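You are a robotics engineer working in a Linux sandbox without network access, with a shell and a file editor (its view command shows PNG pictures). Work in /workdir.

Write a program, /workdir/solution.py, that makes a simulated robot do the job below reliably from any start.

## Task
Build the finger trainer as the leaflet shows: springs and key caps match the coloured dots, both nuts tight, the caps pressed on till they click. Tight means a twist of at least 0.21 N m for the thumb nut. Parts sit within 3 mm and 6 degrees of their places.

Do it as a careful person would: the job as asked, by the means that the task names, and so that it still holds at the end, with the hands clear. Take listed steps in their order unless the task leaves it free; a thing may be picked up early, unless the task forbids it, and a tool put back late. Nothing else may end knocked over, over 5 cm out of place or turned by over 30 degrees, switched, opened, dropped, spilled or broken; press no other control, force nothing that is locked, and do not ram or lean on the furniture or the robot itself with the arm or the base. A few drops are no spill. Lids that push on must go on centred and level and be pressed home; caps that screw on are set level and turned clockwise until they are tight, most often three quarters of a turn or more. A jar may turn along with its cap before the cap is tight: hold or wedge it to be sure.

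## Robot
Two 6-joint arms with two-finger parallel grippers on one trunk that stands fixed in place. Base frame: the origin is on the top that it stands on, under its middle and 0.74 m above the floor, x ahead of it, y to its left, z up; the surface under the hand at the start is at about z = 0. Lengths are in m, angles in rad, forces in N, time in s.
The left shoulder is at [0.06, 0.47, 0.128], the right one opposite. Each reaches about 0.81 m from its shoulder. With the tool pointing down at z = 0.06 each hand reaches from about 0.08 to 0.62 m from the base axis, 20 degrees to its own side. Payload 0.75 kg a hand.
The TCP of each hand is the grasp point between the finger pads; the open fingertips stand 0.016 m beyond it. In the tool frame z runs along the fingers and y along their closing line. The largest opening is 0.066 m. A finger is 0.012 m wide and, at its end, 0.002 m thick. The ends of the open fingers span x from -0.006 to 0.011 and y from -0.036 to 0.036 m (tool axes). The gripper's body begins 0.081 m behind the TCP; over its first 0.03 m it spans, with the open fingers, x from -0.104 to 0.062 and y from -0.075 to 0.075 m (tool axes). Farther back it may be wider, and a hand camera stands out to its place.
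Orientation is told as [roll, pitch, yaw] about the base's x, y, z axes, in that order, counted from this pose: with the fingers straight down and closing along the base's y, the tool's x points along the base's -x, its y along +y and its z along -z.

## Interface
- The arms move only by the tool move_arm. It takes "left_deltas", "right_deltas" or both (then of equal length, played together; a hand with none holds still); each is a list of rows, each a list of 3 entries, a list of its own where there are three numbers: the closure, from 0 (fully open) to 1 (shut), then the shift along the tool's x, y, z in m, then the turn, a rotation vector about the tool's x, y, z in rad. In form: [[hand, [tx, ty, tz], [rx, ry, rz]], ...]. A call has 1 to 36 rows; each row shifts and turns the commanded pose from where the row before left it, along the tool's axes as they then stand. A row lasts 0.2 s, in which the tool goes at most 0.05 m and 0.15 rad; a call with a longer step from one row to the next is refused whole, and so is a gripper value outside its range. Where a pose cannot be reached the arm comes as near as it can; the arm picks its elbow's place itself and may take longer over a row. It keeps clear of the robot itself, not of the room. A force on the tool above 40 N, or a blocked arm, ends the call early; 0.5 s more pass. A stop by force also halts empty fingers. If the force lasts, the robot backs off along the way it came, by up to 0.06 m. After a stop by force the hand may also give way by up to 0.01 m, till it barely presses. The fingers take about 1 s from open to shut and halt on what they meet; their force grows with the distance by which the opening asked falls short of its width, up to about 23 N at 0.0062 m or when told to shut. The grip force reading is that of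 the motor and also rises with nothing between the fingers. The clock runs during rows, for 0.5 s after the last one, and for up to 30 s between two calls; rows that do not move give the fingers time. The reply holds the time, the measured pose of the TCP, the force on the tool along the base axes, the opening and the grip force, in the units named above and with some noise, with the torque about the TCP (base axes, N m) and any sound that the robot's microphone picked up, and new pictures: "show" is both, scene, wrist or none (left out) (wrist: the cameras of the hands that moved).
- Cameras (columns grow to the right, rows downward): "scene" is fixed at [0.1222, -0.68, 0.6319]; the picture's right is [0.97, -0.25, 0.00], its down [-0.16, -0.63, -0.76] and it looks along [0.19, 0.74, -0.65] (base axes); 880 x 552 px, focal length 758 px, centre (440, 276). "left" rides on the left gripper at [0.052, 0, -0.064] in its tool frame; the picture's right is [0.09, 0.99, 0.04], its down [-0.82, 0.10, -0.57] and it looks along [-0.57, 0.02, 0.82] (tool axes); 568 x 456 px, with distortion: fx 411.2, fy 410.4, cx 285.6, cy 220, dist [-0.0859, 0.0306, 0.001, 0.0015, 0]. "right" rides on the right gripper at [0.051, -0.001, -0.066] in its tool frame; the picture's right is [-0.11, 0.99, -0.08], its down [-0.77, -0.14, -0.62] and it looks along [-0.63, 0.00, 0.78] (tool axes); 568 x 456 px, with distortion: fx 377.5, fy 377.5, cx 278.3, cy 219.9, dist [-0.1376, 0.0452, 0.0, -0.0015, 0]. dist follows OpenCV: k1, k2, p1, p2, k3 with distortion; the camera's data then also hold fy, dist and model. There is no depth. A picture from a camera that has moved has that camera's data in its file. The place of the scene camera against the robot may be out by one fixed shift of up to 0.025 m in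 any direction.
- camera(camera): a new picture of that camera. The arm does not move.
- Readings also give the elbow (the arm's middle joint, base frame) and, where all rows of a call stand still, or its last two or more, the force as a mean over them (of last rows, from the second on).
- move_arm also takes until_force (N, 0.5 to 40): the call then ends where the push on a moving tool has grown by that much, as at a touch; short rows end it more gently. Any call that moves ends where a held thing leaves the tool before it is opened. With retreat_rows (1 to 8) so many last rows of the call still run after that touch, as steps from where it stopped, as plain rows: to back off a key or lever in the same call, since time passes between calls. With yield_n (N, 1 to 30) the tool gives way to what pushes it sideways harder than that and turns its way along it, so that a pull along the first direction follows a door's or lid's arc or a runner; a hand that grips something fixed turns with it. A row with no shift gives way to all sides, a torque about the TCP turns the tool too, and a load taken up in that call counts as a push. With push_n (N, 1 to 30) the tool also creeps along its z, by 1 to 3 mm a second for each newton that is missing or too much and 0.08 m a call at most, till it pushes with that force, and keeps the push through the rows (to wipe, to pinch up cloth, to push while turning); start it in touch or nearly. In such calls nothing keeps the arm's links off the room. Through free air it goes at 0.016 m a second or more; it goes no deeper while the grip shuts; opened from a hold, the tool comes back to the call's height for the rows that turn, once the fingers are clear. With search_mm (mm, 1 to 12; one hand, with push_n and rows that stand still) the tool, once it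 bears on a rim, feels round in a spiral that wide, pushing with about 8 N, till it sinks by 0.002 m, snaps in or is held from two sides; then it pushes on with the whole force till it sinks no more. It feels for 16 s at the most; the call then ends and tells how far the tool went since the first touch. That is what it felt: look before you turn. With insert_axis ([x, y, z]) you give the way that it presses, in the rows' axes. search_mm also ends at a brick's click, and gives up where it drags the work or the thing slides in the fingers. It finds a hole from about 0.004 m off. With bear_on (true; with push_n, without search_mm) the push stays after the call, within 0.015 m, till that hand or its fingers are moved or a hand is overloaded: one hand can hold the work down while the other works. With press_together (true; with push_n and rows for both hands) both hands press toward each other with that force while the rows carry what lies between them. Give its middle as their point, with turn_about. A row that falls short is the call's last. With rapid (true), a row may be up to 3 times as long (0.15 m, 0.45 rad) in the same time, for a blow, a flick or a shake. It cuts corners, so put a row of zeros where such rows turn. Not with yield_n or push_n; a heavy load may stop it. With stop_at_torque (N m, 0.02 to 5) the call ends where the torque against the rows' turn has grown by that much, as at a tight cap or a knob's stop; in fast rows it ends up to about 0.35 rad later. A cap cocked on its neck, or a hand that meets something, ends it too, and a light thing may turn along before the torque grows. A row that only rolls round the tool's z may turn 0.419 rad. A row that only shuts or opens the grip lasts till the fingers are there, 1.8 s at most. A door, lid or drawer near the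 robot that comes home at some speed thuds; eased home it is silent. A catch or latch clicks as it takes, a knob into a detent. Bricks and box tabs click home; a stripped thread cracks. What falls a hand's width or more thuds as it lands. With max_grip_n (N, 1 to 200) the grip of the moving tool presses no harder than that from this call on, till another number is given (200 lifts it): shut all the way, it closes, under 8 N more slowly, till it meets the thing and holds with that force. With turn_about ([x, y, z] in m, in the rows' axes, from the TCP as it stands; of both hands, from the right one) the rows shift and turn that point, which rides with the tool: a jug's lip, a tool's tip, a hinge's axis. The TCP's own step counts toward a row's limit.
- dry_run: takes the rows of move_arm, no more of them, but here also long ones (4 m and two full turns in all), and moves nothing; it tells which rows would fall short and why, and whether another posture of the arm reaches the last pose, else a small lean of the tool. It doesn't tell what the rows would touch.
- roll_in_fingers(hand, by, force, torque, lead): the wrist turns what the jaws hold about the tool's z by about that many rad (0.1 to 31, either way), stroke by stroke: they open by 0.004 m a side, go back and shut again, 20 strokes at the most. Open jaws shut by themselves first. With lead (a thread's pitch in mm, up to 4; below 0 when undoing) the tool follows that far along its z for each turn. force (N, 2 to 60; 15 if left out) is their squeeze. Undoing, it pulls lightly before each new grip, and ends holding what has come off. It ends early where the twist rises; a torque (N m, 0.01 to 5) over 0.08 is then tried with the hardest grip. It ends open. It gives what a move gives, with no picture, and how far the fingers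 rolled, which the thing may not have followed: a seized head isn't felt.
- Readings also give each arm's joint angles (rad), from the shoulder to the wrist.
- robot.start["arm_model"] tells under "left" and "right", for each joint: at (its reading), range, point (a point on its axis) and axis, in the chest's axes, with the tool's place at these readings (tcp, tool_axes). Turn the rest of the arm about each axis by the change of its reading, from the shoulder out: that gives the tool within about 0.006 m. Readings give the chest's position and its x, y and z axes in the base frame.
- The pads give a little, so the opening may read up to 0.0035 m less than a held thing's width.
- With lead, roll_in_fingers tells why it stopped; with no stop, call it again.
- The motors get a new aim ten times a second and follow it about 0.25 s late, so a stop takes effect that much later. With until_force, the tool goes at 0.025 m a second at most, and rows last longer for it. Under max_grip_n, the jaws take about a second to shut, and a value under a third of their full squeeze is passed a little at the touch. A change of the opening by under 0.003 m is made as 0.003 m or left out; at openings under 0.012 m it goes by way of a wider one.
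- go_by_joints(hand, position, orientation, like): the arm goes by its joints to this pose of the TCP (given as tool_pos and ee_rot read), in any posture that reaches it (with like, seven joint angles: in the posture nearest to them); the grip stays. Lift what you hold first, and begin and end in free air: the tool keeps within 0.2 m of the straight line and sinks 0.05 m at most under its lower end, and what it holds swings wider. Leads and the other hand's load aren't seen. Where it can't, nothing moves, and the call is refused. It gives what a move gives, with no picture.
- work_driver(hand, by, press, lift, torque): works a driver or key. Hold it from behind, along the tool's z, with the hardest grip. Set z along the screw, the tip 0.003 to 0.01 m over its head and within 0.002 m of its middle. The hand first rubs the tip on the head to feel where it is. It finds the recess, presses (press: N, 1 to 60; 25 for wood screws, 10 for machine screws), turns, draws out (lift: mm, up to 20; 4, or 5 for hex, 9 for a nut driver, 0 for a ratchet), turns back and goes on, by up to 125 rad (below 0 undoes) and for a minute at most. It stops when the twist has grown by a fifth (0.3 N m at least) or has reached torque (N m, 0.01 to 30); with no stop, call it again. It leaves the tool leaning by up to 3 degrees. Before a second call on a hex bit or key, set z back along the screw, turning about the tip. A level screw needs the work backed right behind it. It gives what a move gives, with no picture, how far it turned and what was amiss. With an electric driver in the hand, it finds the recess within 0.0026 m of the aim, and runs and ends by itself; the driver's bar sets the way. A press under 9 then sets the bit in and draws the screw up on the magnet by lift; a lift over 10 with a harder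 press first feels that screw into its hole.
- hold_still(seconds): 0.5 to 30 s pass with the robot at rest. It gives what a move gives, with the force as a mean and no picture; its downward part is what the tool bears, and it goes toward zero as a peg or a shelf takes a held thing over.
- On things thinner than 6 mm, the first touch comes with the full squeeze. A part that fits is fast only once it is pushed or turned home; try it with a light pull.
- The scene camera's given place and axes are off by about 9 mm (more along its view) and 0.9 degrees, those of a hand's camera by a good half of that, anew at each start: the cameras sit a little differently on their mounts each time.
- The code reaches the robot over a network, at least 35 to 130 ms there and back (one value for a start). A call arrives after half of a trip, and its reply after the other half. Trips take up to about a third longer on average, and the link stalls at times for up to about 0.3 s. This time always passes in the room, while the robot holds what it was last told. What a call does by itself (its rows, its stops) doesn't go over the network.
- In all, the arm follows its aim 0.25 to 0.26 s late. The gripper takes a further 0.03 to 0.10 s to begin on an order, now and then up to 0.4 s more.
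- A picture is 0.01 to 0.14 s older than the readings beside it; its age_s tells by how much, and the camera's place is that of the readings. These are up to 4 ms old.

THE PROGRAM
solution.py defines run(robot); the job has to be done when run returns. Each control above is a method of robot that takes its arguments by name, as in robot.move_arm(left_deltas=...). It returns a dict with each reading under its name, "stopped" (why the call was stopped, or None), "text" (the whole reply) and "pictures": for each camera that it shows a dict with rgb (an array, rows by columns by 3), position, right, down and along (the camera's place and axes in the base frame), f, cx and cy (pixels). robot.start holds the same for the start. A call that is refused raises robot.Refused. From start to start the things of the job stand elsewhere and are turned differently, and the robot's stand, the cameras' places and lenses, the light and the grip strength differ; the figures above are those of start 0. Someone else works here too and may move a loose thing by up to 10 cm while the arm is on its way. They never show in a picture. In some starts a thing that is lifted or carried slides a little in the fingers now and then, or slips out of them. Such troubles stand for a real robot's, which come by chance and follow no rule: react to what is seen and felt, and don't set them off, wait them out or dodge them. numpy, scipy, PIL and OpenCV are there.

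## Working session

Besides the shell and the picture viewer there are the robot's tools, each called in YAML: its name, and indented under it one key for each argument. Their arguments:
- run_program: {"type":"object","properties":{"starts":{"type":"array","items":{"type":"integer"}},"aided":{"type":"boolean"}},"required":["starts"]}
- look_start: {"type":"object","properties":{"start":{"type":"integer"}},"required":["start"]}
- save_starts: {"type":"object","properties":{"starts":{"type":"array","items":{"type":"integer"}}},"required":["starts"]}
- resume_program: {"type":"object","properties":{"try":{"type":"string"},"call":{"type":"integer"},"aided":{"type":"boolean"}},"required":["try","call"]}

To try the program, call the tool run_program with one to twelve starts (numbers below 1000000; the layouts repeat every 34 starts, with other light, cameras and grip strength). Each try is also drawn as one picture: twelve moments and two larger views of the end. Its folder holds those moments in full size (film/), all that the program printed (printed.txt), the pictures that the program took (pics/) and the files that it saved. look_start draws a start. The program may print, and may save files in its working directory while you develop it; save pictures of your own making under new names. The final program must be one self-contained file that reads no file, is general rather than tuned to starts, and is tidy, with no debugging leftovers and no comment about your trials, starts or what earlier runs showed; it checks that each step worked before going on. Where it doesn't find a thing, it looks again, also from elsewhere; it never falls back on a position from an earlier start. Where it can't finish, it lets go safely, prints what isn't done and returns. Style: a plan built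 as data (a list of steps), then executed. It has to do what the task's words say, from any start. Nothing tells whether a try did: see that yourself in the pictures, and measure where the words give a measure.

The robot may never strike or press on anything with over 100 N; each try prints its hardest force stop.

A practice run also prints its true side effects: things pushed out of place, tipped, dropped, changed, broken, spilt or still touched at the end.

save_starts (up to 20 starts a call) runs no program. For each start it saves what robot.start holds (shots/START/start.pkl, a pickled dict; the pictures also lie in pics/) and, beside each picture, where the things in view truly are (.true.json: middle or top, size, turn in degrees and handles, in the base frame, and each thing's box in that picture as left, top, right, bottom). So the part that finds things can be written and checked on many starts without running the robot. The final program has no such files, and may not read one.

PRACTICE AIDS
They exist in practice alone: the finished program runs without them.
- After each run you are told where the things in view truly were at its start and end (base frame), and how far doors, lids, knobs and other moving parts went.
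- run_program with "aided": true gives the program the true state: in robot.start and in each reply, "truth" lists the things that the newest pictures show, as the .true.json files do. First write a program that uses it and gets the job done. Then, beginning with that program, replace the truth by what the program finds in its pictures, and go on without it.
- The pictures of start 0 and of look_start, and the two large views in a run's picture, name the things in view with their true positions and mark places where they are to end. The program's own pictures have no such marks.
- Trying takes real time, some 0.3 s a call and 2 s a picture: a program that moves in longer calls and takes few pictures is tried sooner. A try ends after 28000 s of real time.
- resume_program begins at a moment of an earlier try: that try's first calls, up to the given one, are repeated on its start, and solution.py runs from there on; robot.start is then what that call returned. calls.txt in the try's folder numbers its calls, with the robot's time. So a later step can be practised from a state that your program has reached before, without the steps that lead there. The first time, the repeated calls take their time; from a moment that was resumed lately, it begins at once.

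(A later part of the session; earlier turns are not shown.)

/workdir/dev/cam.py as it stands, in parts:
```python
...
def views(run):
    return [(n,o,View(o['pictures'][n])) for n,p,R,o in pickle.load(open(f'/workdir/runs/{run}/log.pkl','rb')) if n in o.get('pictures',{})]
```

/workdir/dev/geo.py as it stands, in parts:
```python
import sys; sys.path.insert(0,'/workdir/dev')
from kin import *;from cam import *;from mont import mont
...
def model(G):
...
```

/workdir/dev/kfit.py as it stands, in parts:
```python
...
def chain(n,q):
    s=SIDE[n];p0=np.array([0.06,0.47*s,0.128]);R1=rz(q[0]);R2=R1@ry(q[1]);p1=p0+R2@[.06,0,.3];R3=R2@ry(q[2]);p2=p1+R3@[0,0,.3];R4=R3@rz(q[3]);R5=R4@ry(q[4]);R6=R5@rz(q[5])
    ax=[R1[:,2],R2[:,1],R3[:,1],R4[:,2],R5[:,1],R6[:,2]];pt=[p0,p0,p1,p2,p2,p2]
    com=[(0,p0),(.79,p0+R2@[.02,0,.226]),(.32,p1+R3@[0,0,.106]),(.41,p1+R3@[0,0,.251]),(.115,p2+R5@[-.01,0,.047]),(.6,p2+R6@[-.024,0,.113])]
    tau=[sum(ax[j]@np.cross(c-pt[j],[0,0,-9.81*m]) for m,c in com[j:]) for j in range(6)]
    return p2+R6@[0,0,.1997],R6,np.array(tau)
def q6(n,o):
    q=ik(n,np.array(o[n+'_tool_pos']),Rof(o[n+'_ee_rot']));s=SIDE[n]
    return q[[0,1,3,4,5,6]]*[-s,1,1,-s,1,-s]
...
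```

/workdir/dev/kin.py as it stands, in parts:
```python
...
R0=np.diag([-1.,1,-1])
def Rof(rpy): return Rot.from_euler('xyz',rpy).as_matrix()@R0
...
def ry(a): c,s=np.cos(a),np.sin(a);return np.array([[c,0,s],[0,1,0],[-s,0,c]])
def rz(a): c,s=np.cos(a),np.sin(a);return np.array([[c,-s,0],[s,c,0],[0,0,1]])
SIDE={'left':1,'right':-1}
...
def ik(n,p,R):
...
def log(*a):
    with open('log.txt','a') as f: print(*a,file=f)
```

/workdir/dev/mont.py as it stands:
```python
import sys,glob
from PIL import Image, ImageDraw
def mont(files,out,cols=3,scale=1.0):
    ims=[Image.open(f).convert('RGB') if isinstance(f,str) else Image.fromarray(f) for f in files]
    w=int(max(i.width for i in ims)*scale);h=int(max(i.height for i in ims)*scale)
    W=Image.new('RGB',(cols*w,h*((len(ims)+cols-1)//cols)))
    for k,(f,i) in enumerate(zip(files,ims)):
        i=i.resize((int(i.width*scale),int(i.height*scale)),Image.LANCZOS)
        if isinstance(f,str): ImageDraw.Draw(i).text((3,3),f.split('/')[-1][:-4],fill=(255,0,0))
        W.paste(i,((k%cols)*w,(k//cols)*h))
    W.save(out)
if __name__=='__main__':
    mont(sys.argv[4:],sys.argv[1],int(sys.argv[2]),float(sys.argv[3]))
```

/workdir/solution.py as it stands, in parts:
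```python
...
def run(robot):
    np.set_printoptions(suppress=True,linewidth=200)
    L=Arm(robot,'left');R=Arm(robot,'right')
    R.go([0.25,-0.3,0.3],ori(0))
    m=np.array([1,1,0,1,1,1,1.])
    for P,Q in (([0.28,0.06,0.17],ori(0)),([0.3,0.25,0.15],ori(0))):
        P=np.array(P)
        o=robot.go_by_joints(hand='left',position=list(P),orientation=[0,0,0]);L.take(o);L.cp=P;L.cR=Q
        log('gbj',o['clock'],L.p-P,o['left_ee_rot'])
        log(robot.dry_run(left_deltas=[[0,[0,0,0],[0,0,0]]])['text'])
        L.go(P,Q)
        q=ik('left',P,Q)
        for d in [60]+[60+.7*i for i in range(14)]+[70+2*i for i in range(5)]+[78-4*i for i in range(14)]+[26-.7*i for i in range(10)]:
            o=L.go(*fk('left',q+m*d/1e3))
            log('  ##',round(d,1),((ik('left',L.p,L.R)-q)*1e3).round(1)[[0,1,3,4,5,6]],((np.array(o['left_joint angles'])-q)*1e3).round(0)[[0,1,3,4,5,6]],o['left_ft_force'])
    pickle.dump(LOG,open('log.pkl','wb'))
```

```bash
cd /workdir; cat > dev/kfit2.py <<'E'
from kfit import *
def jac(n,q):
    s=SIDE[n];p0=np.array([0.06,0.47*s,0.128]);R1=rz(q[0]);R2=R1@ry(q[1]);p1=p0+R2@[.06,0,.3];R3=R2@ry(q[2]);p2=p1+R3@[0,0,.3];R4=R3@rz(q[3]);R5=R4@ry(q[4]);R6=R5@rz(q[5])
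    return p2+R6@[0,0,.1997],R6
for run in sorted({v.run for v in V})[:6:2]+['006_start7']:
  for n in SIDE:
    W=[v for v in V if v.run==run and v.q<.3 and v.cnt>140 and v.n==n];s=SIDE[n]
    for v in W: v.qj=np.array(v.o[n+'_joint angles'])[[0,1,3,4,5,6]]*[-s,1,1,-s,1,-s];v.qt=q6(n,v.o)
    out=[]
    for src in ('qj','qt'):
        F=[jac(n,getattr(v,src)) for v in W];cp=np.array([R.T@(v.p0-p) for v,(p,R) in zip(W,F)]);cR=Rot.from_matrix([R.T@v.R0 for v,(p,R) in zip(W,F)])
        out+=[src,cp.std(0)*1e3,(cR.mean().inv()*cR).as_rotvec().std(0)*1e3]
    print(run,n,*out);cp=cp.mean(0);cR=cR.mean().as_matrix()
    for v in W:
        R=v.R0@cR.T;v.qc=ik(n,v.p0-R@cp,R)[[0,1,3,4,5,6]]*[-s,1,1,-s,1,-s];v.qa=(v.qc+v.qj)/2;v.tau=chain(n,v.qc)[2]
    for src in ('qj','qt','qc','qa'):
        def res(x,rep=False):
            out=[];E=[];a=x[5:]
            for v in W:
                p,R=jac(n,getattr(v,src)+a[:6]+np.r_[0,a[12:14],0,a[14],0]*v.tau);Rc=R@cR@Rot.from_rotvec(a[6:9]).as_matrix();pc=p+R@(cp+a[9:12])
                Rb=v.Rb@rz(x[3]);Rm=Rb@v.R;pm=Rb@v.p*v.s*(1+x[4])+v.pb+x[:3]
                e=Rot.from_matrix(Rm@Rc.T).as_rotvec();tg=v.pb+x[:3];t=Rc.T@(pm+Rm@Rc.T@(tg-pc)-tg)
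                out+=[e/.003,t/.0004];E.append(np.r_[np.degrees(Rc.T@e),t*1e3])
            if rep: return np.array(E)
            return np.r_[np.concatenate(out),x/np.r_[[.002]*3,.006,.02,[.04]*6+[.006]*3+[.005]*3,.005,.005,.01]]
        r=least_squares(res,np.zeros(20),max_nfev=5);E=res(r.x,True)
        print('   ',src,np.sqrt((E**2).mean(0)),r.x[[2,4,17,18,19]]*1e3)
E
cd dev; python3 kfit2.py; cd ..; python3 -c "
from PIL import Image
W=Image.new('RGB',(1800,1140))
for i,f in enumerate(('036','038')):
    W.paste(Image.open(f'runs/005_start12/pics/{f}_right.png').crop((120,20,420,400)).resize((900,1140),Image.LANCZOS).point(lambda v:255*(v/255)**.6),(i*900,0))
W.save('view/a.png')"
```

```text
006_start12 left qj [0.35 0.35 0.28] [0.88 0.84 0.7 ] qt [0.19 0.12 0.17] [0.69 0.74 0.6 ]
    qj [0.18 0.12 0.07 0.26 0.38 0.33] [-3.58  2.43 -0.58 -1.06  2.44]
    qt [0.17 0.1  0.05 0.2  0.19 0.26] [-3.75  2.35 -0.31  0.87  2.48]
    qc [0.17 0.1  0.05 0.18 0.18 0.23] [-4.13  1.46 -0.35  1.6   2.07]
    qa [0.17 0.11 0.06 0.18 0.23 0.26] [-3.86  1.95 -0.47  0.27  2.26]
006_start12 right qj [0.35 0.29 0.38] [0.95 1.25 1.12] qt [0.17 0.13 0.19] [0.93 1.11 1.02]
    qj [0.11 0.09 0.07 0.38 0.38 0.35] [-1.16  1.15  0.15 -2.52 -1.32]
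    qt [0.1  0.09 0.08 0.23 0.2  0.22] [-1.06  1.02  0.08 -1.05 -4.08]
    qc [0.11 0.09 0.06 0.2  0.17 0.23] [-1.01  0.66  0.18 -1.21 -4.59]
    qa [0.11 0.09 0.06 0.23 0.23 0.23] [-1.1   0.91  0.16 -1.87 -2.93]
006_start16 left qj [0.36 0.37 0.4 ] [0.87 0.69 0.98] qt [0.14 0.16 0.15] [0.67 0.64 0.54]
    qj [0.28 0.24 0.11 0.56 0.52 0.58] [ 0.81  5.62 -0.18 -4.44  0.93]
    qt [0.29 0.24 0.1  0.53 0.43 0.65] [ 0.82  4.46  0.01 -3.23 -0.6 ]
    qc [0.28 0.24 0.1  0.44 0.38 0.67] [ 0.59  5.03  0.02 -2.38 -0.59]
    qa [0.28 0.24 0.1  0.48 0.41 0.6 ] [ 0.69  5.33 -0.08 -3.41  0.18]
006_start16 right qj [0.35 0.37 0.34] [0.7 0.9 0.9] qt [0.17 0.17 0.15] [0.8  0.57 0.79]
    qj [0.27 0.19 0.07 0.47 0.52 0.41] [-2.67  3.18  0.05  5.02  1.02]
    qt [0.28 0.18 0.07 0.39 0.36 0.41] [-1.98  4.5   0.41  4.59  0.68]
    qc [0.28 0.18 0.06 0.33 0.32 0.48] [-2.57  5.56  0.49  5.98  1.25]
    qa [0.27 0.18 0.07 0.35 0.39 0.42] [-2.63  4.37  0.27  5.5   1.16]
006_start3 left qj [0.39 0.38 0.35] [0.9  1.03 0.96] qt [0.2  0.17 0.14] [0.66 0.77 0.81]
    qj [0.24 0.23 0.12 0.41 0.44 0.45] [-1.12 -3.7   0.32  1.14 -2.59]
    qt [0.23 0.23 0.11 0.21 0.2  0.33] [-1.65 -1.44  0.02 -0.16  2.67]
    qc [0.23 0.23 0.09 0.23 0.23 0.36] [-1.92 -1.83  0.03  0.22  2.12]
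    qa [0.24 0.23 0.1  0.26 0.29 0.38] [-1.53 -2.76  0.17  0.69 -0.21]
006_start3 right qj [0.4  0.36 0.36] [1.04 0.8  0.85] qt [0.17 0.19 0.16] [0.61 0.53 0.53]
    qj [0.09 0.13 0.08 0.39 0.42 0.45] [-2.66  1.69  0.21 -0.56  1.64]
    qt [0.1  0.13 0.07 0.23 0.16 0.21] [-2.74  2.05  0.18 -1.94  1.29]
    qc [0.09 0.12 0.06 0.24 0.24 0.26] [-2.88  2.25  0.05 -2.75  1.16]
    qa [0.09 0.13 0.07 0.29 0.26 0.33] [-2.78  1.98  0.13 -1.65  1.43]
006_start7 left qj [0.29 0.32 0.39] [1.66 1.03 0.88] qt [0.1  0.19 0.18] [1.58 0.97 0.87]
    qj [0.11 0.09 0.06 0.38 0.45 0.29] [-0.56 -0.91  0.13 -3.04  4.95]
    qt [0.11 0.09 0.06 0.22 0.18 0.21] [-0.55 -0.18  0.41 -1.45  0.66]
    qc [0.11 0.09 0.04 0.21 0.17 0.25] [-0.09  0.33  0.58 -0.79  0.87]
    qa [0.1  0.08 0.04 0.23 0.26 0.19] [-0.34 -0.29  0.35 -1.9   2.94]
006_start7 right qj [0.41 0.39 0.29] [1.6  1.22 1.1 ] qt [0.14 0.13 0.13] [1.49 1.19 1.03]
    qj [0.12 0.11 0.08 0.3  0.27 0.31] [ 0.31  0.82  0.09 -2.82  0.42]
    qt [0.11 0.1  0.07 0.21 0.14 0.22] [-0.21  0.17  0.17 -1.41  2.41]
    qc [0.09 0.09 0.05 0.12 0.13 0.19] [-0.96  2.15 -0.16 -1.67  1.84]
    qa [0.11 0.1  0.06 0.17 0.15 0.21] [-0.33  1.48 -0.04 -2.24  1.14]
```

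View /workdir/view/a.png

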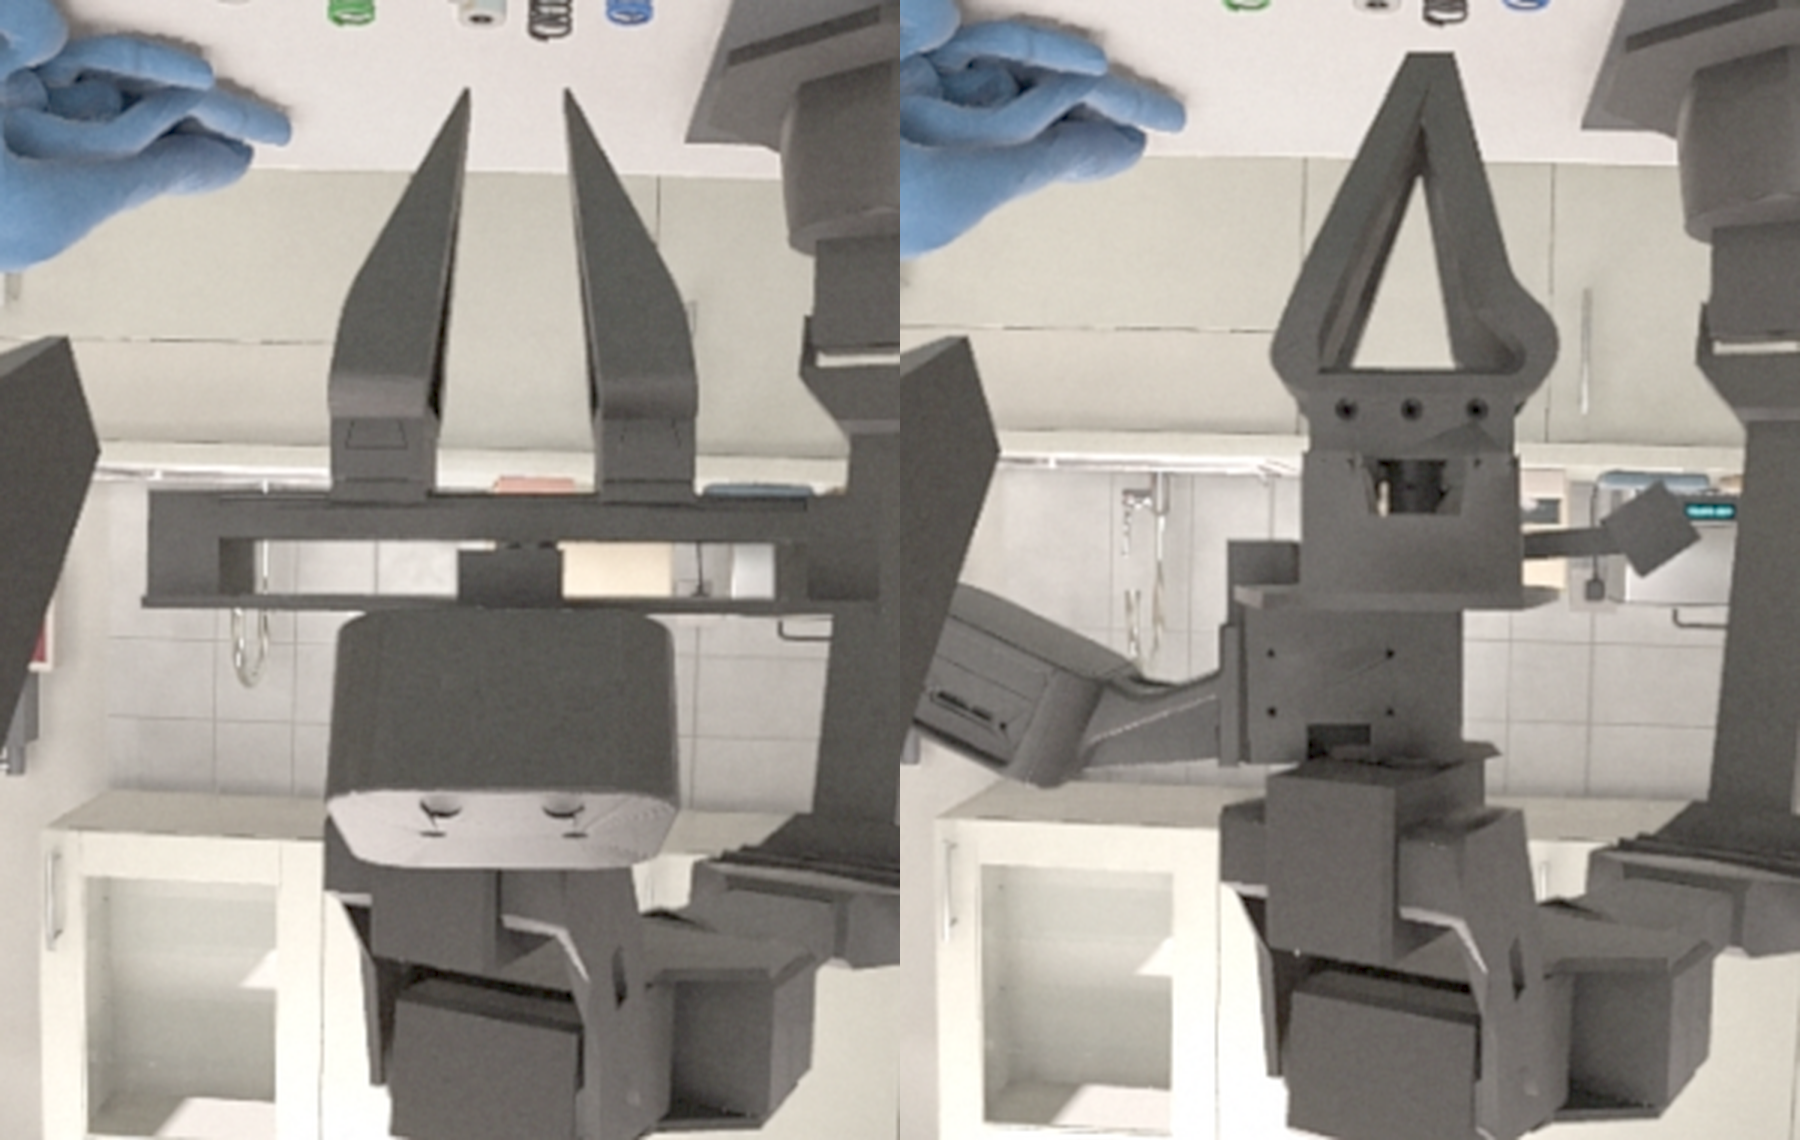

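```bash
cd /workdir; tail -3 runs/006_start12/log.txt | tr -s ' '; python3 - <<'E'
import sys; sys.path.insert(0,'/workdir/dev')
from kin import *
import cv2
def J(q):
    p0=np.array([0.06,0.47,0.128]);R1=rz(q[0]);R2=R1@ry(q[1]);p1=p0+R2@[.06,0,.3];R3=R2@ry(q[2]);p2=p1+R3@[0,0,.3];R4=R3@rz(q[3]);R5=R4@ry(q[4]);R6=R5@rz(q[5])
    ax=np.array([R1[:,2],R2[:,1],R3[:,1],R4[:,2],R5[:,1],R6[:,2]]);pt=np.array([p0,p0,p1,p2,p2,p2]);t=p2+R6[:,2]*.1997
    return np.c_[np.cross(ax,t-pt),ax]
sg=np.array([-1,1,1,-1,1,-1]);ix=[0,1,3,4,5,6]
D=[]
for n,p,R,o in pickle.load(open('runs/007_start12/log.pkl','rb')):
    if n!='left': continue
    q=ik(n,np.array(o['left_tool_pos']),Rof(o['left_ee_rot']))[ix]*sg;c=ik(n,p,R)[ix]*sg
    D.append((c,(q+np.array(o['left_joint angles'])[ix]*sg)/2,-J(q)@np.r_[o['left_ft_force'],o['left_moment']]))
D=np.array(D);im=np.full((800,1800,3),255,np.uint8)
for h,S in enumerate((D[1:45],D[46:])):
  for j in range(6):
    e=(S[:,0,j]-S[:,1,j])*1e3;t=S[:,2,j];ex=max(abs(e).max(),10);tx=abs(t).max()
    P=np.c_[j*300+150+e/ex*140,h*400+200-t/tx*180].astype(int)
    cv2.line(im,(j*300+10,h*400+200),(j*300+290,h*400+200),(0,0,0));cv2.line(im,(j*300+150,h*400+10),(j*300+150,h*400+390),(0,0,0))
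    for k in range(len(P)):
        col=(0,0,255) if k<21 else (255,0,0)
        cv2.circle(im,tuple(P[k]),3,col,-1)
        if k: cv2.line(im,tuple(P[k-1]),tuple(P[k]),col)
    cv2.putText(im,f'j{j+1} {ex:.0f}mrad {tx:.2f}Nm',(j*300+5,h*400+15),0,.5,(0,0,0))
cv2.imwrite('view/a.png',im)
E
```

```text
r [ 270.7 -283. 249. ] err [ 2.2 2. -2.5] [ 0.4 0.5 -0.1] dq [-7. 13. -2. 12. -7. -6.] F [6.8, 5.1, 1.9] 124.7 1.6 None
r [ 260.9 -316.1 249. ] err [ 1.7 0.8 -1.3] [ 0.6 0.2 -0.1] dq [ -9. 6. -1. 12. -8. -10.] F [6.0, 5.6, 2.3] 126.3 1.3 None
r [ 250. -350. 250.] err [ 2.9 1.3 -1.9] [ 0.4 0.2 -0.4] dq [ -8. 10. -1. 9. -10. -3.] F [7.6, 2.5, 3.4] 127.9 1.3 None
```

View /workdir/view/a.png

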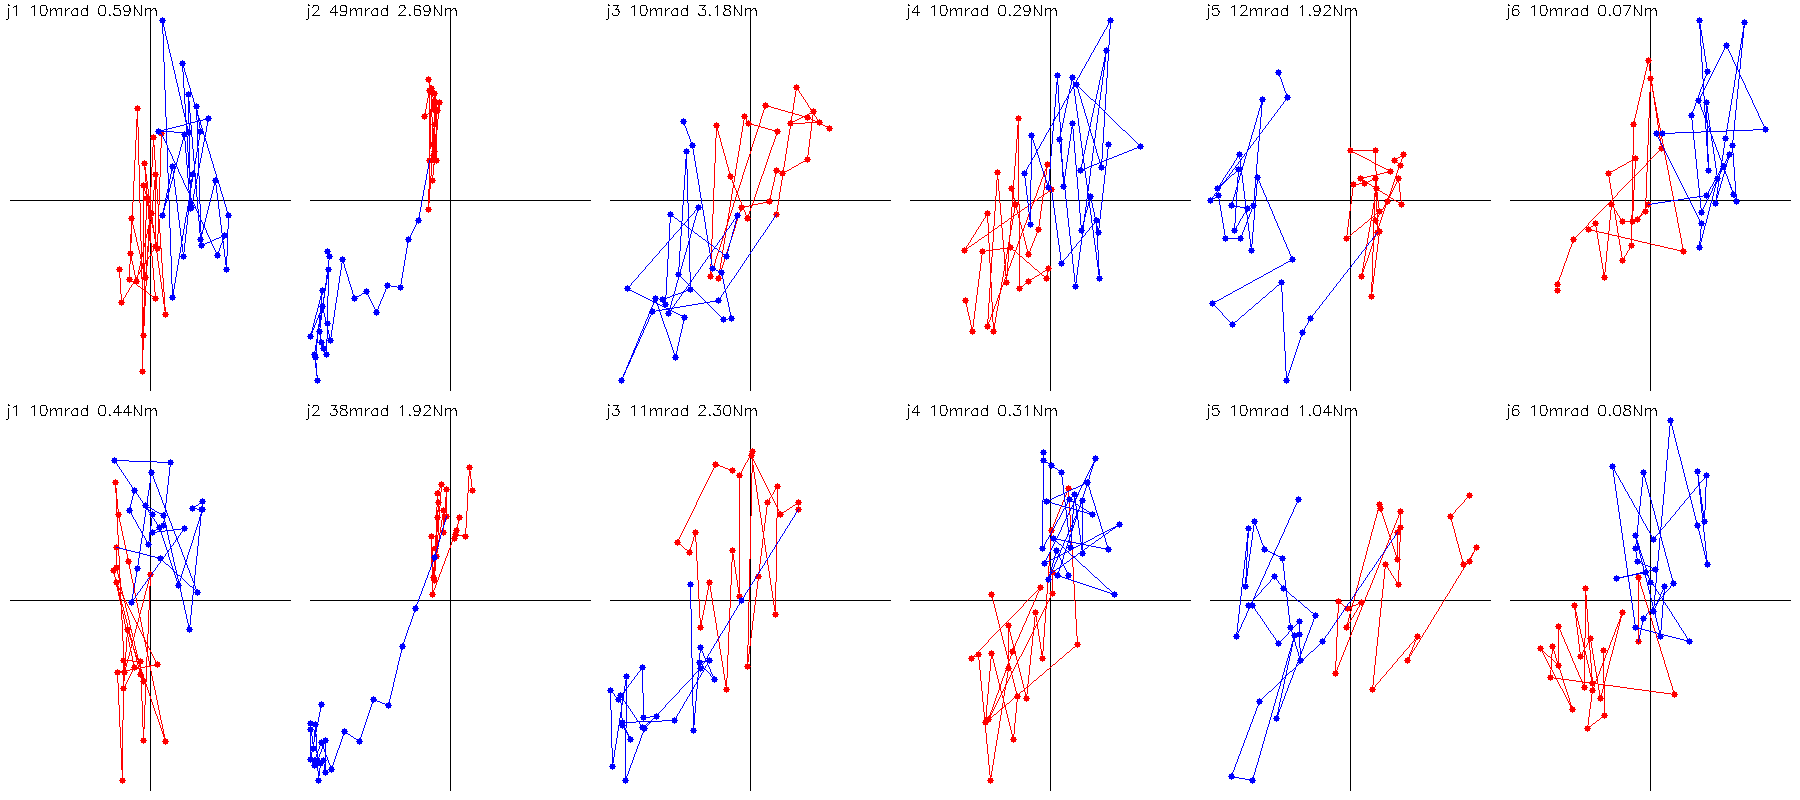

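```bash
cd /workdir; mkdir -p src; cat > src/a_geometry.py <<'E'
"""Builds the finger trainer with two soft arms and their hand cameras.

Each arm first calibrates itself on the trainer's base. Parts are found by
fitting their outlines to pictures, moved along grasps that are checked against
a model of the table, and looked at again once they are in place.
"""
import functools
import itertools
from dataclasses import dataclass, field, replace

import cv2
import numpy as np
from scipy import ndimage

MM = 0.001
DEG = np.pi / 180
UP = np.array([0.0, 0.0, 1.0])


class Trouble(Exception):
    """A step did not work out; the plan decides whether to try it again."""


# ---------------------------------------------------------------- geometry

def turn(vector):
    return cv2.Rodrigues(np.asarray(vector, float))[0]


def about_x(angle):
    c, s = np.cos(angle), np.sin(angle)
    return np.array([[1, 0, 0], [0, c, -s], [0, s, c]])


def about_y(angle):
    c, s = np.cos(angle), np.sin(angle)
    return np.array([[c, 0, s], [0, 1, 0], [-s, 0, c]])


def about_z(angle):
    c, s = np.cos(angle), np.sin(angle)
    return np.array([[c, -s, 0], [s, c, 0], [0, 0, 1]])


def frame(rotation=None, origin=(0, 0, 0)):
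    pose = np.eye(4)
    if rotation is not None:
        pose[:3, :3] = rotation
    pose[:3, 3] = origin
    return pose


def invert(pose):
    return frame(pose[:3, :3].T, -pose[:3, 3] @ pose[:3, :3])


def apply(pose, points):
    return np.asarray(points, float) @ pose[:3, :3].T + pose[:3, 3]


def shifted(pose, shift):
    return frame(pose[:3, :3], pose[:3, 3] + shift)


def nudged(pose, step):
    """The pose turned by step[:3] and shifted by step[3:], in its own axes."""
    return pose @ frame(turn(step[:3]), step[3:6])


def step_to(pose, goal):
    """The step that nudged() needs to take the pose to the goal."""
    change = invert(pose) @ goal
    return np.r_[cv2.Rodrigues(change[:3, :3].copy())[0].ravel(), change[:3, 3]]


def length(vectors):
    return np.sqrt(np.sum(np.square(vectors), -1))


def unit(vectors):
    return vectors / (length(vectors)[..., None] + 1e-12)


def angle_between(a, b):
    return np.arccos(np.clip(unit(a) @ unit(b), -1, 1))


def along(axis, origin=(0, 0, 0)):
    """A pose with the given z axis and a level y axis."""
    return frame(about_z(np.arctan2(axis[1], axis[0])) @ about_y(angle_between(axis, UP)), origin)


def lattice(*ranges):
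    return np.stack(np.meshgrid(*ranges, indexing="ij"), -1).astype(float)


# -------------------------------------------------------------- kinematics

JOINTS = [0, 1, 3, 4, 5, 6]


class Linkage:
    """Closed-form kinematics of one arm, measured off the robot's arm model."""

    def __init__(self, model, chest):
        point, axis = np.array(model["point"]), np.array(model["axis"])
        self.shoulder = point[1] + chest
        self.upper = length(point[3] - point[1])
        self.fore = length(point[5] - point[3])
        self.hand = length(model["tcp"] - point[5])
        self.crook = np.arctan2(np.cross(UP, point[3] - point[1]) @ axis[1], point[3, 2] - point[1, 2]) - model["at"][1]
        self.low, self.high = np.array(model["range"])[JOINTS].T

    def chain(self, q):
        """The tool's pose, and each joint's axis and a point on it."""
        r2 = about_z(q[0]) @ about_y(q[1] + self.crook)
        r3 = r2 @ about_y(q[2] - self.crook)
        r5 = r3 @ about_z(q[3]) @ about_y(q[4])
        elbow = self.shoulder + self.upper * r2[:, 2]
        wrist = elbow + self.fore * r3[:, 2]
        axes = np.array([UP, r2[:, 1], r2[:, 1], r3[:, 2], r5[:, 1], r5[:, 2]])
        points = np.array([self.shoulder, self.shoulder, elbow, wrist, wrist, wrist])
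        return frame(r5 @ about_z(q[5]), wrist + self.hand * r5[:, 2]), axes, points

    def pose(self, q):
        return self.chain(q)[0]

    def jacobian(self, q, point):
        """Turn and shift of a point on the tool for each joint, in base axes."""
        _, axes, points = self.chain(q)
        return np.c_[axes, np.cross(axes, point - points)].T

    def wrist(self, pose):
        return pose[:3, 3] - self.hand * pose[:3, 2] - self.shoulder

    def spare_reach(self, pose):
        return self.upper + self.fore - length(self.wrist(pose))

    def joints(self, pose):
        wrist = self.wrist(pose)
        cosine = (wrist @ wrist - self.upper ** 2 - self.fore ** 2) / (2 * self.upper * self.fore)
        bend = np.arccos(np.clip(cosine, -1, 1))
        swing = np.arctan2(wrist[1], wrist[0])
        lift = (np.arctan2(length(wrist[:2]), wrist[2])
                - np.arctan2(self.fore * np.sin(bend), self.upper + self.fore * np.cos(bend)))
        rest = (about_z(swing) @ about_y(lift + bend)).T @ pose[:3, :3]
        return np.array([swing, lift - self.crook, bend + self.crook, np.arctan2(rest[1, 2], rest[0, 2]),
                         np.arccos(np.clip(rest[2, 2], -1, 1)), np.arctan2(rest[2, 1], -rest[2, 0])])
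E
cat > src/b_view.py <<'E'


# ---------------------------------------------------------------- pictures

# Sections through one finger: z, from x, to x, and its outer face's distance from the pad.
FINGER = np.array([[16, -2, 8, 1.5], [-26, -20, 21, 19], [-44, -27, 31, 25], [-62, -22, 23, 25]]) * MM


def finger_corners(opening, side):
    """Four corners for each section of a finger, in the tool's frame."""
    z, low, high, thick = FINGER.T
    inner, outer = side * (opening / 2 + 0 * z), side * (opening / 2 + thick)
    return np.stack([np.c_[x, y, z] for x, y in ((low, inner), (high, inner), (high, outer), (low, outer))], 1)


class View:
    """A hand camera's picture with the pose from which it was taken."""

    def __init__(self, picture, pose, mount, opening):
        self.pixels = cv2.GaussianBlur(np.asarray(picture["rgb"], np.float32), (0, 0), 0.7)
        self.pose = pose
        self.focal = np.array([picture["f"], picture.get("fy", picture["f"])])
        self.centre = np.array([picture["cx"], picture["cy"]])
        self.distortion = np.asarray(picture.get("dist", np.zeros(5)), float)
        self.free = np.ones(self.pixels.shape[:2], np.uint8)
        for side in (-1, 1):
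            corners = finger_corners(opening, side)[:3]
            outline = np.concatenate([corners[:-1] + share * np.diff(corners, axis=0) for share in np.linspace(0, 1, 8)])
            hull = cv2.convexHull(self.project(apply(pose @ invert(mount), outline.reshape(-1, 3))).astype(np.int32))
            cv2.fillConvexPoly(self.free, hull, 0)
        self.free = cv2.erode(self.free, np.ones((7, 7)), borderValue=0)

    @property
    def eye(self):
        return self.pose[:3, 3]

    def project(self, points):
        seen = (points - self.eye) @ self.pose[:3, :3]
        flat = seen[..., :2] / np.maximum(seen[..., 2], length(seen[..., :2]) / 1.6 + 1e-9)[..., None]
        x, y = flat[..., 0], flat[..., 1]
        k1, k2, p1, p2, k3 = self.distortion
        r = x * x + y * y
        bulge = 1 + r * (k1 + r * (k2 + r * k3))
        bent = np.stack([x * bulge + 2 * p1 * x * y + p2 * (r + 2 * x * x),
                         y * bulge + 2 * p2 * x * y + p1 * (r + 2 * y * y)], -1)
        return bent * self.focal + self.centre

    def sample(self, uv, image=None):
        """Values of the picture, or of an image like it, at pixel positions."""
        image = self.pixels if image is None else image
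        flat = uv.reshape(-1, 2).astype(np.float32)
        padded = np.resize(flat, (len(flat) // 512 + 1, 512, 2))
        values = cv2.remap(image, padded, None, cv2.INTER_LINEAR, borderMode=cv2.BORDER_REPLICATE)
        return values.reshape(-1, *image.shape[2:])[:len(flat)].reshape(uv.shape[:-1] + image.shape[2:])

    def shows(self, uv):
        return self.sample(uv, self.free) > 0

    def normals(self, points, tangents):
        """Pixel positions of edge points, and the directions that lead out of the shape there."""
        uv = self.project(points)
        way = unit(self.project(points + 1e-4 * tangents) - uv)
        return uv, np.stack([-way[..., 1], way[..., 0]], -1)

    def find_edges(self, uv, normals, signs, reach):
        """Offsets to the nearest strong edges, whether there is one, and whether it could be seen."""
        steps = np.arange(-reach - 1, reach + 1.01, 0.5)
        lines = uv[:, None] + normals[:, None] * steps[:, None]
        colours = self.sample(lines)
        drop = colours[:, :-2] - colours[:, 2:]
        strength = np.where(signs[:, None] == 0, length(drop), signs[:, None] * drop.sum(2) / np.sqrt(3))
        middle = strength[:, 1:-1]
        peaks = (middle >= strength[:, :-2]) & (middle > strength[:, 2:]) & (middle > 3.5) & self.shows(lines[:, 2:-2])
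        merit = peaks * np.sqrt(np.abs(middle)) * np.exp(-0.5 * (steps[2:-2] / reach) ** 2)
        rows, best = np.arange(len(uv)), merit.argmax(1)
        before, top, after = (strength[rows, best + i] for i in range(3))
        found = peaks[rows, best]
        offsets = steps[best + 2] + 0.25 * (before - after) / np.minimum(before - 2 * top + after, -1e-6)
        visible = self.shows(uv)
        return offsets * found, found & visible, visible


# An outline is an array with a row for each edge point: its place, its tangent (anticlockwise as the
# eye sees the shape) and a sign: 1 where the inside is brighter, -1 where darker, 0 where unknown.

def circle(centre, radius, sign=0, count=24):
    angles = (np.arange(count) + 0.5) * 2 * np.pi / count
    c, s, zero = np.cos(angles), np.sin(angles), np.zeros(count)
    return np.c_[centre + radius * np.c_[c, s, zero], -s, c, zero, zero + sign]


def line(start, end, sign=0, count=12):
    start, end = np.asarray(start, float), np.asarray(end, float)
    shares = (np.arange(count)[:, None] + 0.5) / count
    return np.c_[start + shares * (end - start), np.tile(np.r_[unit(end - start), sign], (count, 1))]


def far_side(outline, eye):
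    """The points of a level outline at which the wall under it is turned away from the eye."""
    return outline[np.sum(np.cross(outline[:, 3:6], UP) * (eye - outline[:, :3]), 1) < 0]


@dataclass
class Fit:
    pose: np.ndarray
    information: np.ndarray
    support: float
    points: int


def fit_pose(outline_from, guess, spread, views, reaches=(6, 4, 3, 2, 2), hidden=None):
    """Draws a shape's outline onto the edges in the views.

    spread holds the standard deviations of the guess in its own axes (turn, then shift), or a covariance.
    hidden(points, eye) tells which points lie behind other things.
    """
    spread = np.asarray(spread, float)
    prior = np.diag(spread ** -2) if spread.ndim == 1 else np.linalg.inv(spread)
    pose = guess
    for reach in reaches:
        slopes, offsets, count = [np.zeros((0, 6))], [np.zeros(0)], 0
        for view in views:
            outline = outline_from(apply(invert(pose), view.eye))
            if hidden:
                outline = outline[~hidden(apply(pose, outline[:, :3]), view.eye)]
            if not len(outline):
                continue
            points = apply(pose, outline[:, :3])
            uv, normals = view.normals(points, outline[:, 3:6] @ pose[:3, :3].T)
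            offset, found, visible = view.find_edges(uv, normals, outline[:, 6], reach)
            moved = view.project(points[:, None] + 1e-5 * pose[:3, :3].T) - uv[:, None]
            slope = np.sum(moved * normals[:, None], 2) / 1e-5
            slopes.append(np.c_[np.cross(outline[:, :3], slope), slope][found])
            offsets.append(offset[found])
            count += visible.sum()
        slopes, offsets = np.concatenate(slopes), np.concatenate(offsets)
        step, pull = np.zeros(6), prior @ step_to(pose, guess)
        for width in np.geomspace(reach / 2, 0.3 + reach / 8, 5):
            weights = 1 / (1 + ((offsets - slopes @ step) / width) ** 2)
            information = slopes.T @ (slopes * weights[:, None])
            step = np.linalg.solve(information + prior, slopes.T @ (weights * offsets) + pull)
        pose = nudged(pose, step)
    hits = np.sum(np.abs(offsets - slopes @ step) < 1.0)
    return Fit(pose, information, hits / max(count, 1), int(count))
E
cat > dev/load.py <<'E'
import glob,sys,pickle
sys.path.insert(0,'/workdir/dev')
for _f in sorted(glob.glob('/workdir/src/[a-y]_*.py')): exec(compile(open(_f).read(),_f,'exec'))
from mont import mont
np.set_printoptions(suppress=True,linewidth=200,precision=2)
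E
cat > dev/finger.py <<'E'
from load import *
from cam import views, View as V0
from kin import Rof
from scipy.optimize import least_squares
st=pickle.load(open('/workdir/shots/12/start.pkl','rb'))
LK={n:Linkage(st['arm_model'][n],np.array(st['chest position'])) for n in('left','right')}
print({n:vars(l) for n,l in LK.items()})
V=pickle.load(open('/workdir/dev/poses.pkl','rb'))
def tool(o,n): return frame(Rof(o[n+'_ee_rot']),o[n+'_tool_pos'])
CAL={}
for run in sorted({v.run for v in V}):
    W=[v for v in V if v.run==run and v.q<.3 and v.cnt>140];M={}
    for n in LK:
        Ms=[invert(tool(v.o,n))@frame(v.R0,v.p0) for v in W if v.n==n];M[n]=nudged(Ms[0],np.mean([step_to(Ms[0],m) for m in Ms],0))
    for v in W: v.qq=LK[v.n].joints(frame(v.R0,v.p0)@invert(M[v.n]))
    def res(x):
        out=[]
        for v in W:
            a=x[5:17] if v.n=='left' else x[17:]
            C=LK[v.n].pose(v.qq+a[:6])@frame(M[v.n][:3,:3]@turn(a[6:9]),M[v.n][:3,3]+a[9:12])
            out.append(step_to(frame(v.Rb@about_z(x[3]),v.pb+x[:3]),C@invert(frame(v.R,v.p*v.s*(1+x[4]))))/([.003]*3+[.0003]*3))
        return np.r_[np.concatenate(out),x/np.r_[.0005,.0005,.005,.006,.002,([.04]*6+[.006]*3+[.006]*3)*2]]
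    x=least_squares(res,np.zeros(29),max_nfev=5).x
    print(run,x[:5]*1e3)
    for n,a in (('left',x[5:17]),('right',x[17:])): CAL[run,n]=(a[:6],frame(M[n][:3,:3]@turn(a[6:9]),M[n][:3,3]+a[9:12]))
pickle.dump(CAL,open('/workdir/dev/cal.pkl','wb'))
E
cd dev; python3 finger.py; cat > finger2.py <<'E'
from load import *
from cam import views
from kin import Rof
CAL=pickle.load(open('/workdir/dev/cal.pkl','rb'))
st=pickle.load(open('/workdir/shots/12/start.pkl','rb'))
LK={n:Linkage(st['arm_model'][n],np.array(st['chest position'])) for n in('left','right')}
def tool(o,n): return frame(Rof(o[n+'_ee_rot']),o[n+'_tool_pos'])
def rect(v,T,y,xr,zr,res,gr):
    P=lattice(np.arange(*xr,1/res),[y],np.arange(*zr,1/res))[:,0].transpose(1,0,2)
    im=(255*(v.sample(v.project(apply(T,P*MM)))/255)**.5).astype(np.uint8)
    for k,x in enumerate(P[0,:,0]):
        if abs(x/gr-round(x/gr))<1e-6: im[::3,k]=(255,0,0) if abs(x)<1e-6 else (0,0,255)
    for k,z in enumerate(P[:,0,2]):
        if abs(z/gr-round(z/gr))<1e-6: im[k,::3]=(255,0,0) if abs(z)<1e-6 else (0,0,255)
    return im
ims=[]
for n,o,_ in views('005_start12')[-2:]:
    T={m:LK[m].pose(LK[m].joints(tool(o,m))+CAL['006_start12',m][0]) for m in LK};Mt=CAL['006_start12','right'][1]
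    v=View(o['pictures']['right'],T['right']@Mt,Mt,.066)
    if not ims: ims.append(rect(v,T['left']@frame(about_z(np.pi/2)),5,(-100,100),(-140,30),4,10));print(o['left_grip_width'])
    else: ims.append(rect(v,T['left'],-12,(-110,90),(-140,30),4,10))
mont(ims,'/workdir/view/a.png',2,1)
ims=[]
for r in (12,16,3,21,13,7):
    W=views(f'006_start{r}')
    for k in (4,33):
        n,o,_=W[k];Mt=CAL[f'006_start{r}',n][1];v=View(o['pictures'][n],Mt,Mt,.066)
        ims+=[rect(v,np.eye(4),s*o[n+'_grip_width']*500,(-12,16),(-4,24),8,4) for s in (-1,1)]
mont(ims,'/workdir/view/b.png',8,1)
E
python3 finger2.py
```

```text
{'left': {'shoulder': array([0.06, 0.47, 0.13]), 'upper': np.float64(0.3058423777045947), 'fore': np.float64(0.3000657427964746), 'hand': np.float64(0.199820069062144), 'crook': np.float64(0.1958874446037926), 'low': array([-3.05, -1.82,  0.03, -3.05, -1.83, -3.05]), 'high': array([3.05, 1.22, 3.11, 3.05, 2.2 , 3.05])}, 'right': {'shoulder': array([ 0.06, -0.47,  0.13]), 'upper': np.float64(0.3058833928149745), 'fore': np.float64(0.29997956597075076), 'hand': np.float64(0.19971374514539553), 'crook': np.float64(0.19610120988342195), 'low': array([-3.05, -1.82,  0.03, -3.05, -1.83, -3.05]), 'high': array([3.05, 1.22, 3.11, 3.05, 2.2 , 3.05])}}
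006_start12 [-3.51  1.22 -3.7   4.13  1.24]
006_start13 [ -0.34  -1.26  -4.26 -18.93   0.36]
006_start16 [-4.64 -0.92 -2.65 12.68  5.16]
006_start21 [ 3.46  1.66 -0.12  0.19  2.19]
006_start3 [ 1.    0.11 -2.39 -0.28 -0.19]
006_start7 [  0.87   0.27  -0.43 -12.08   0.51]
0.0205
```

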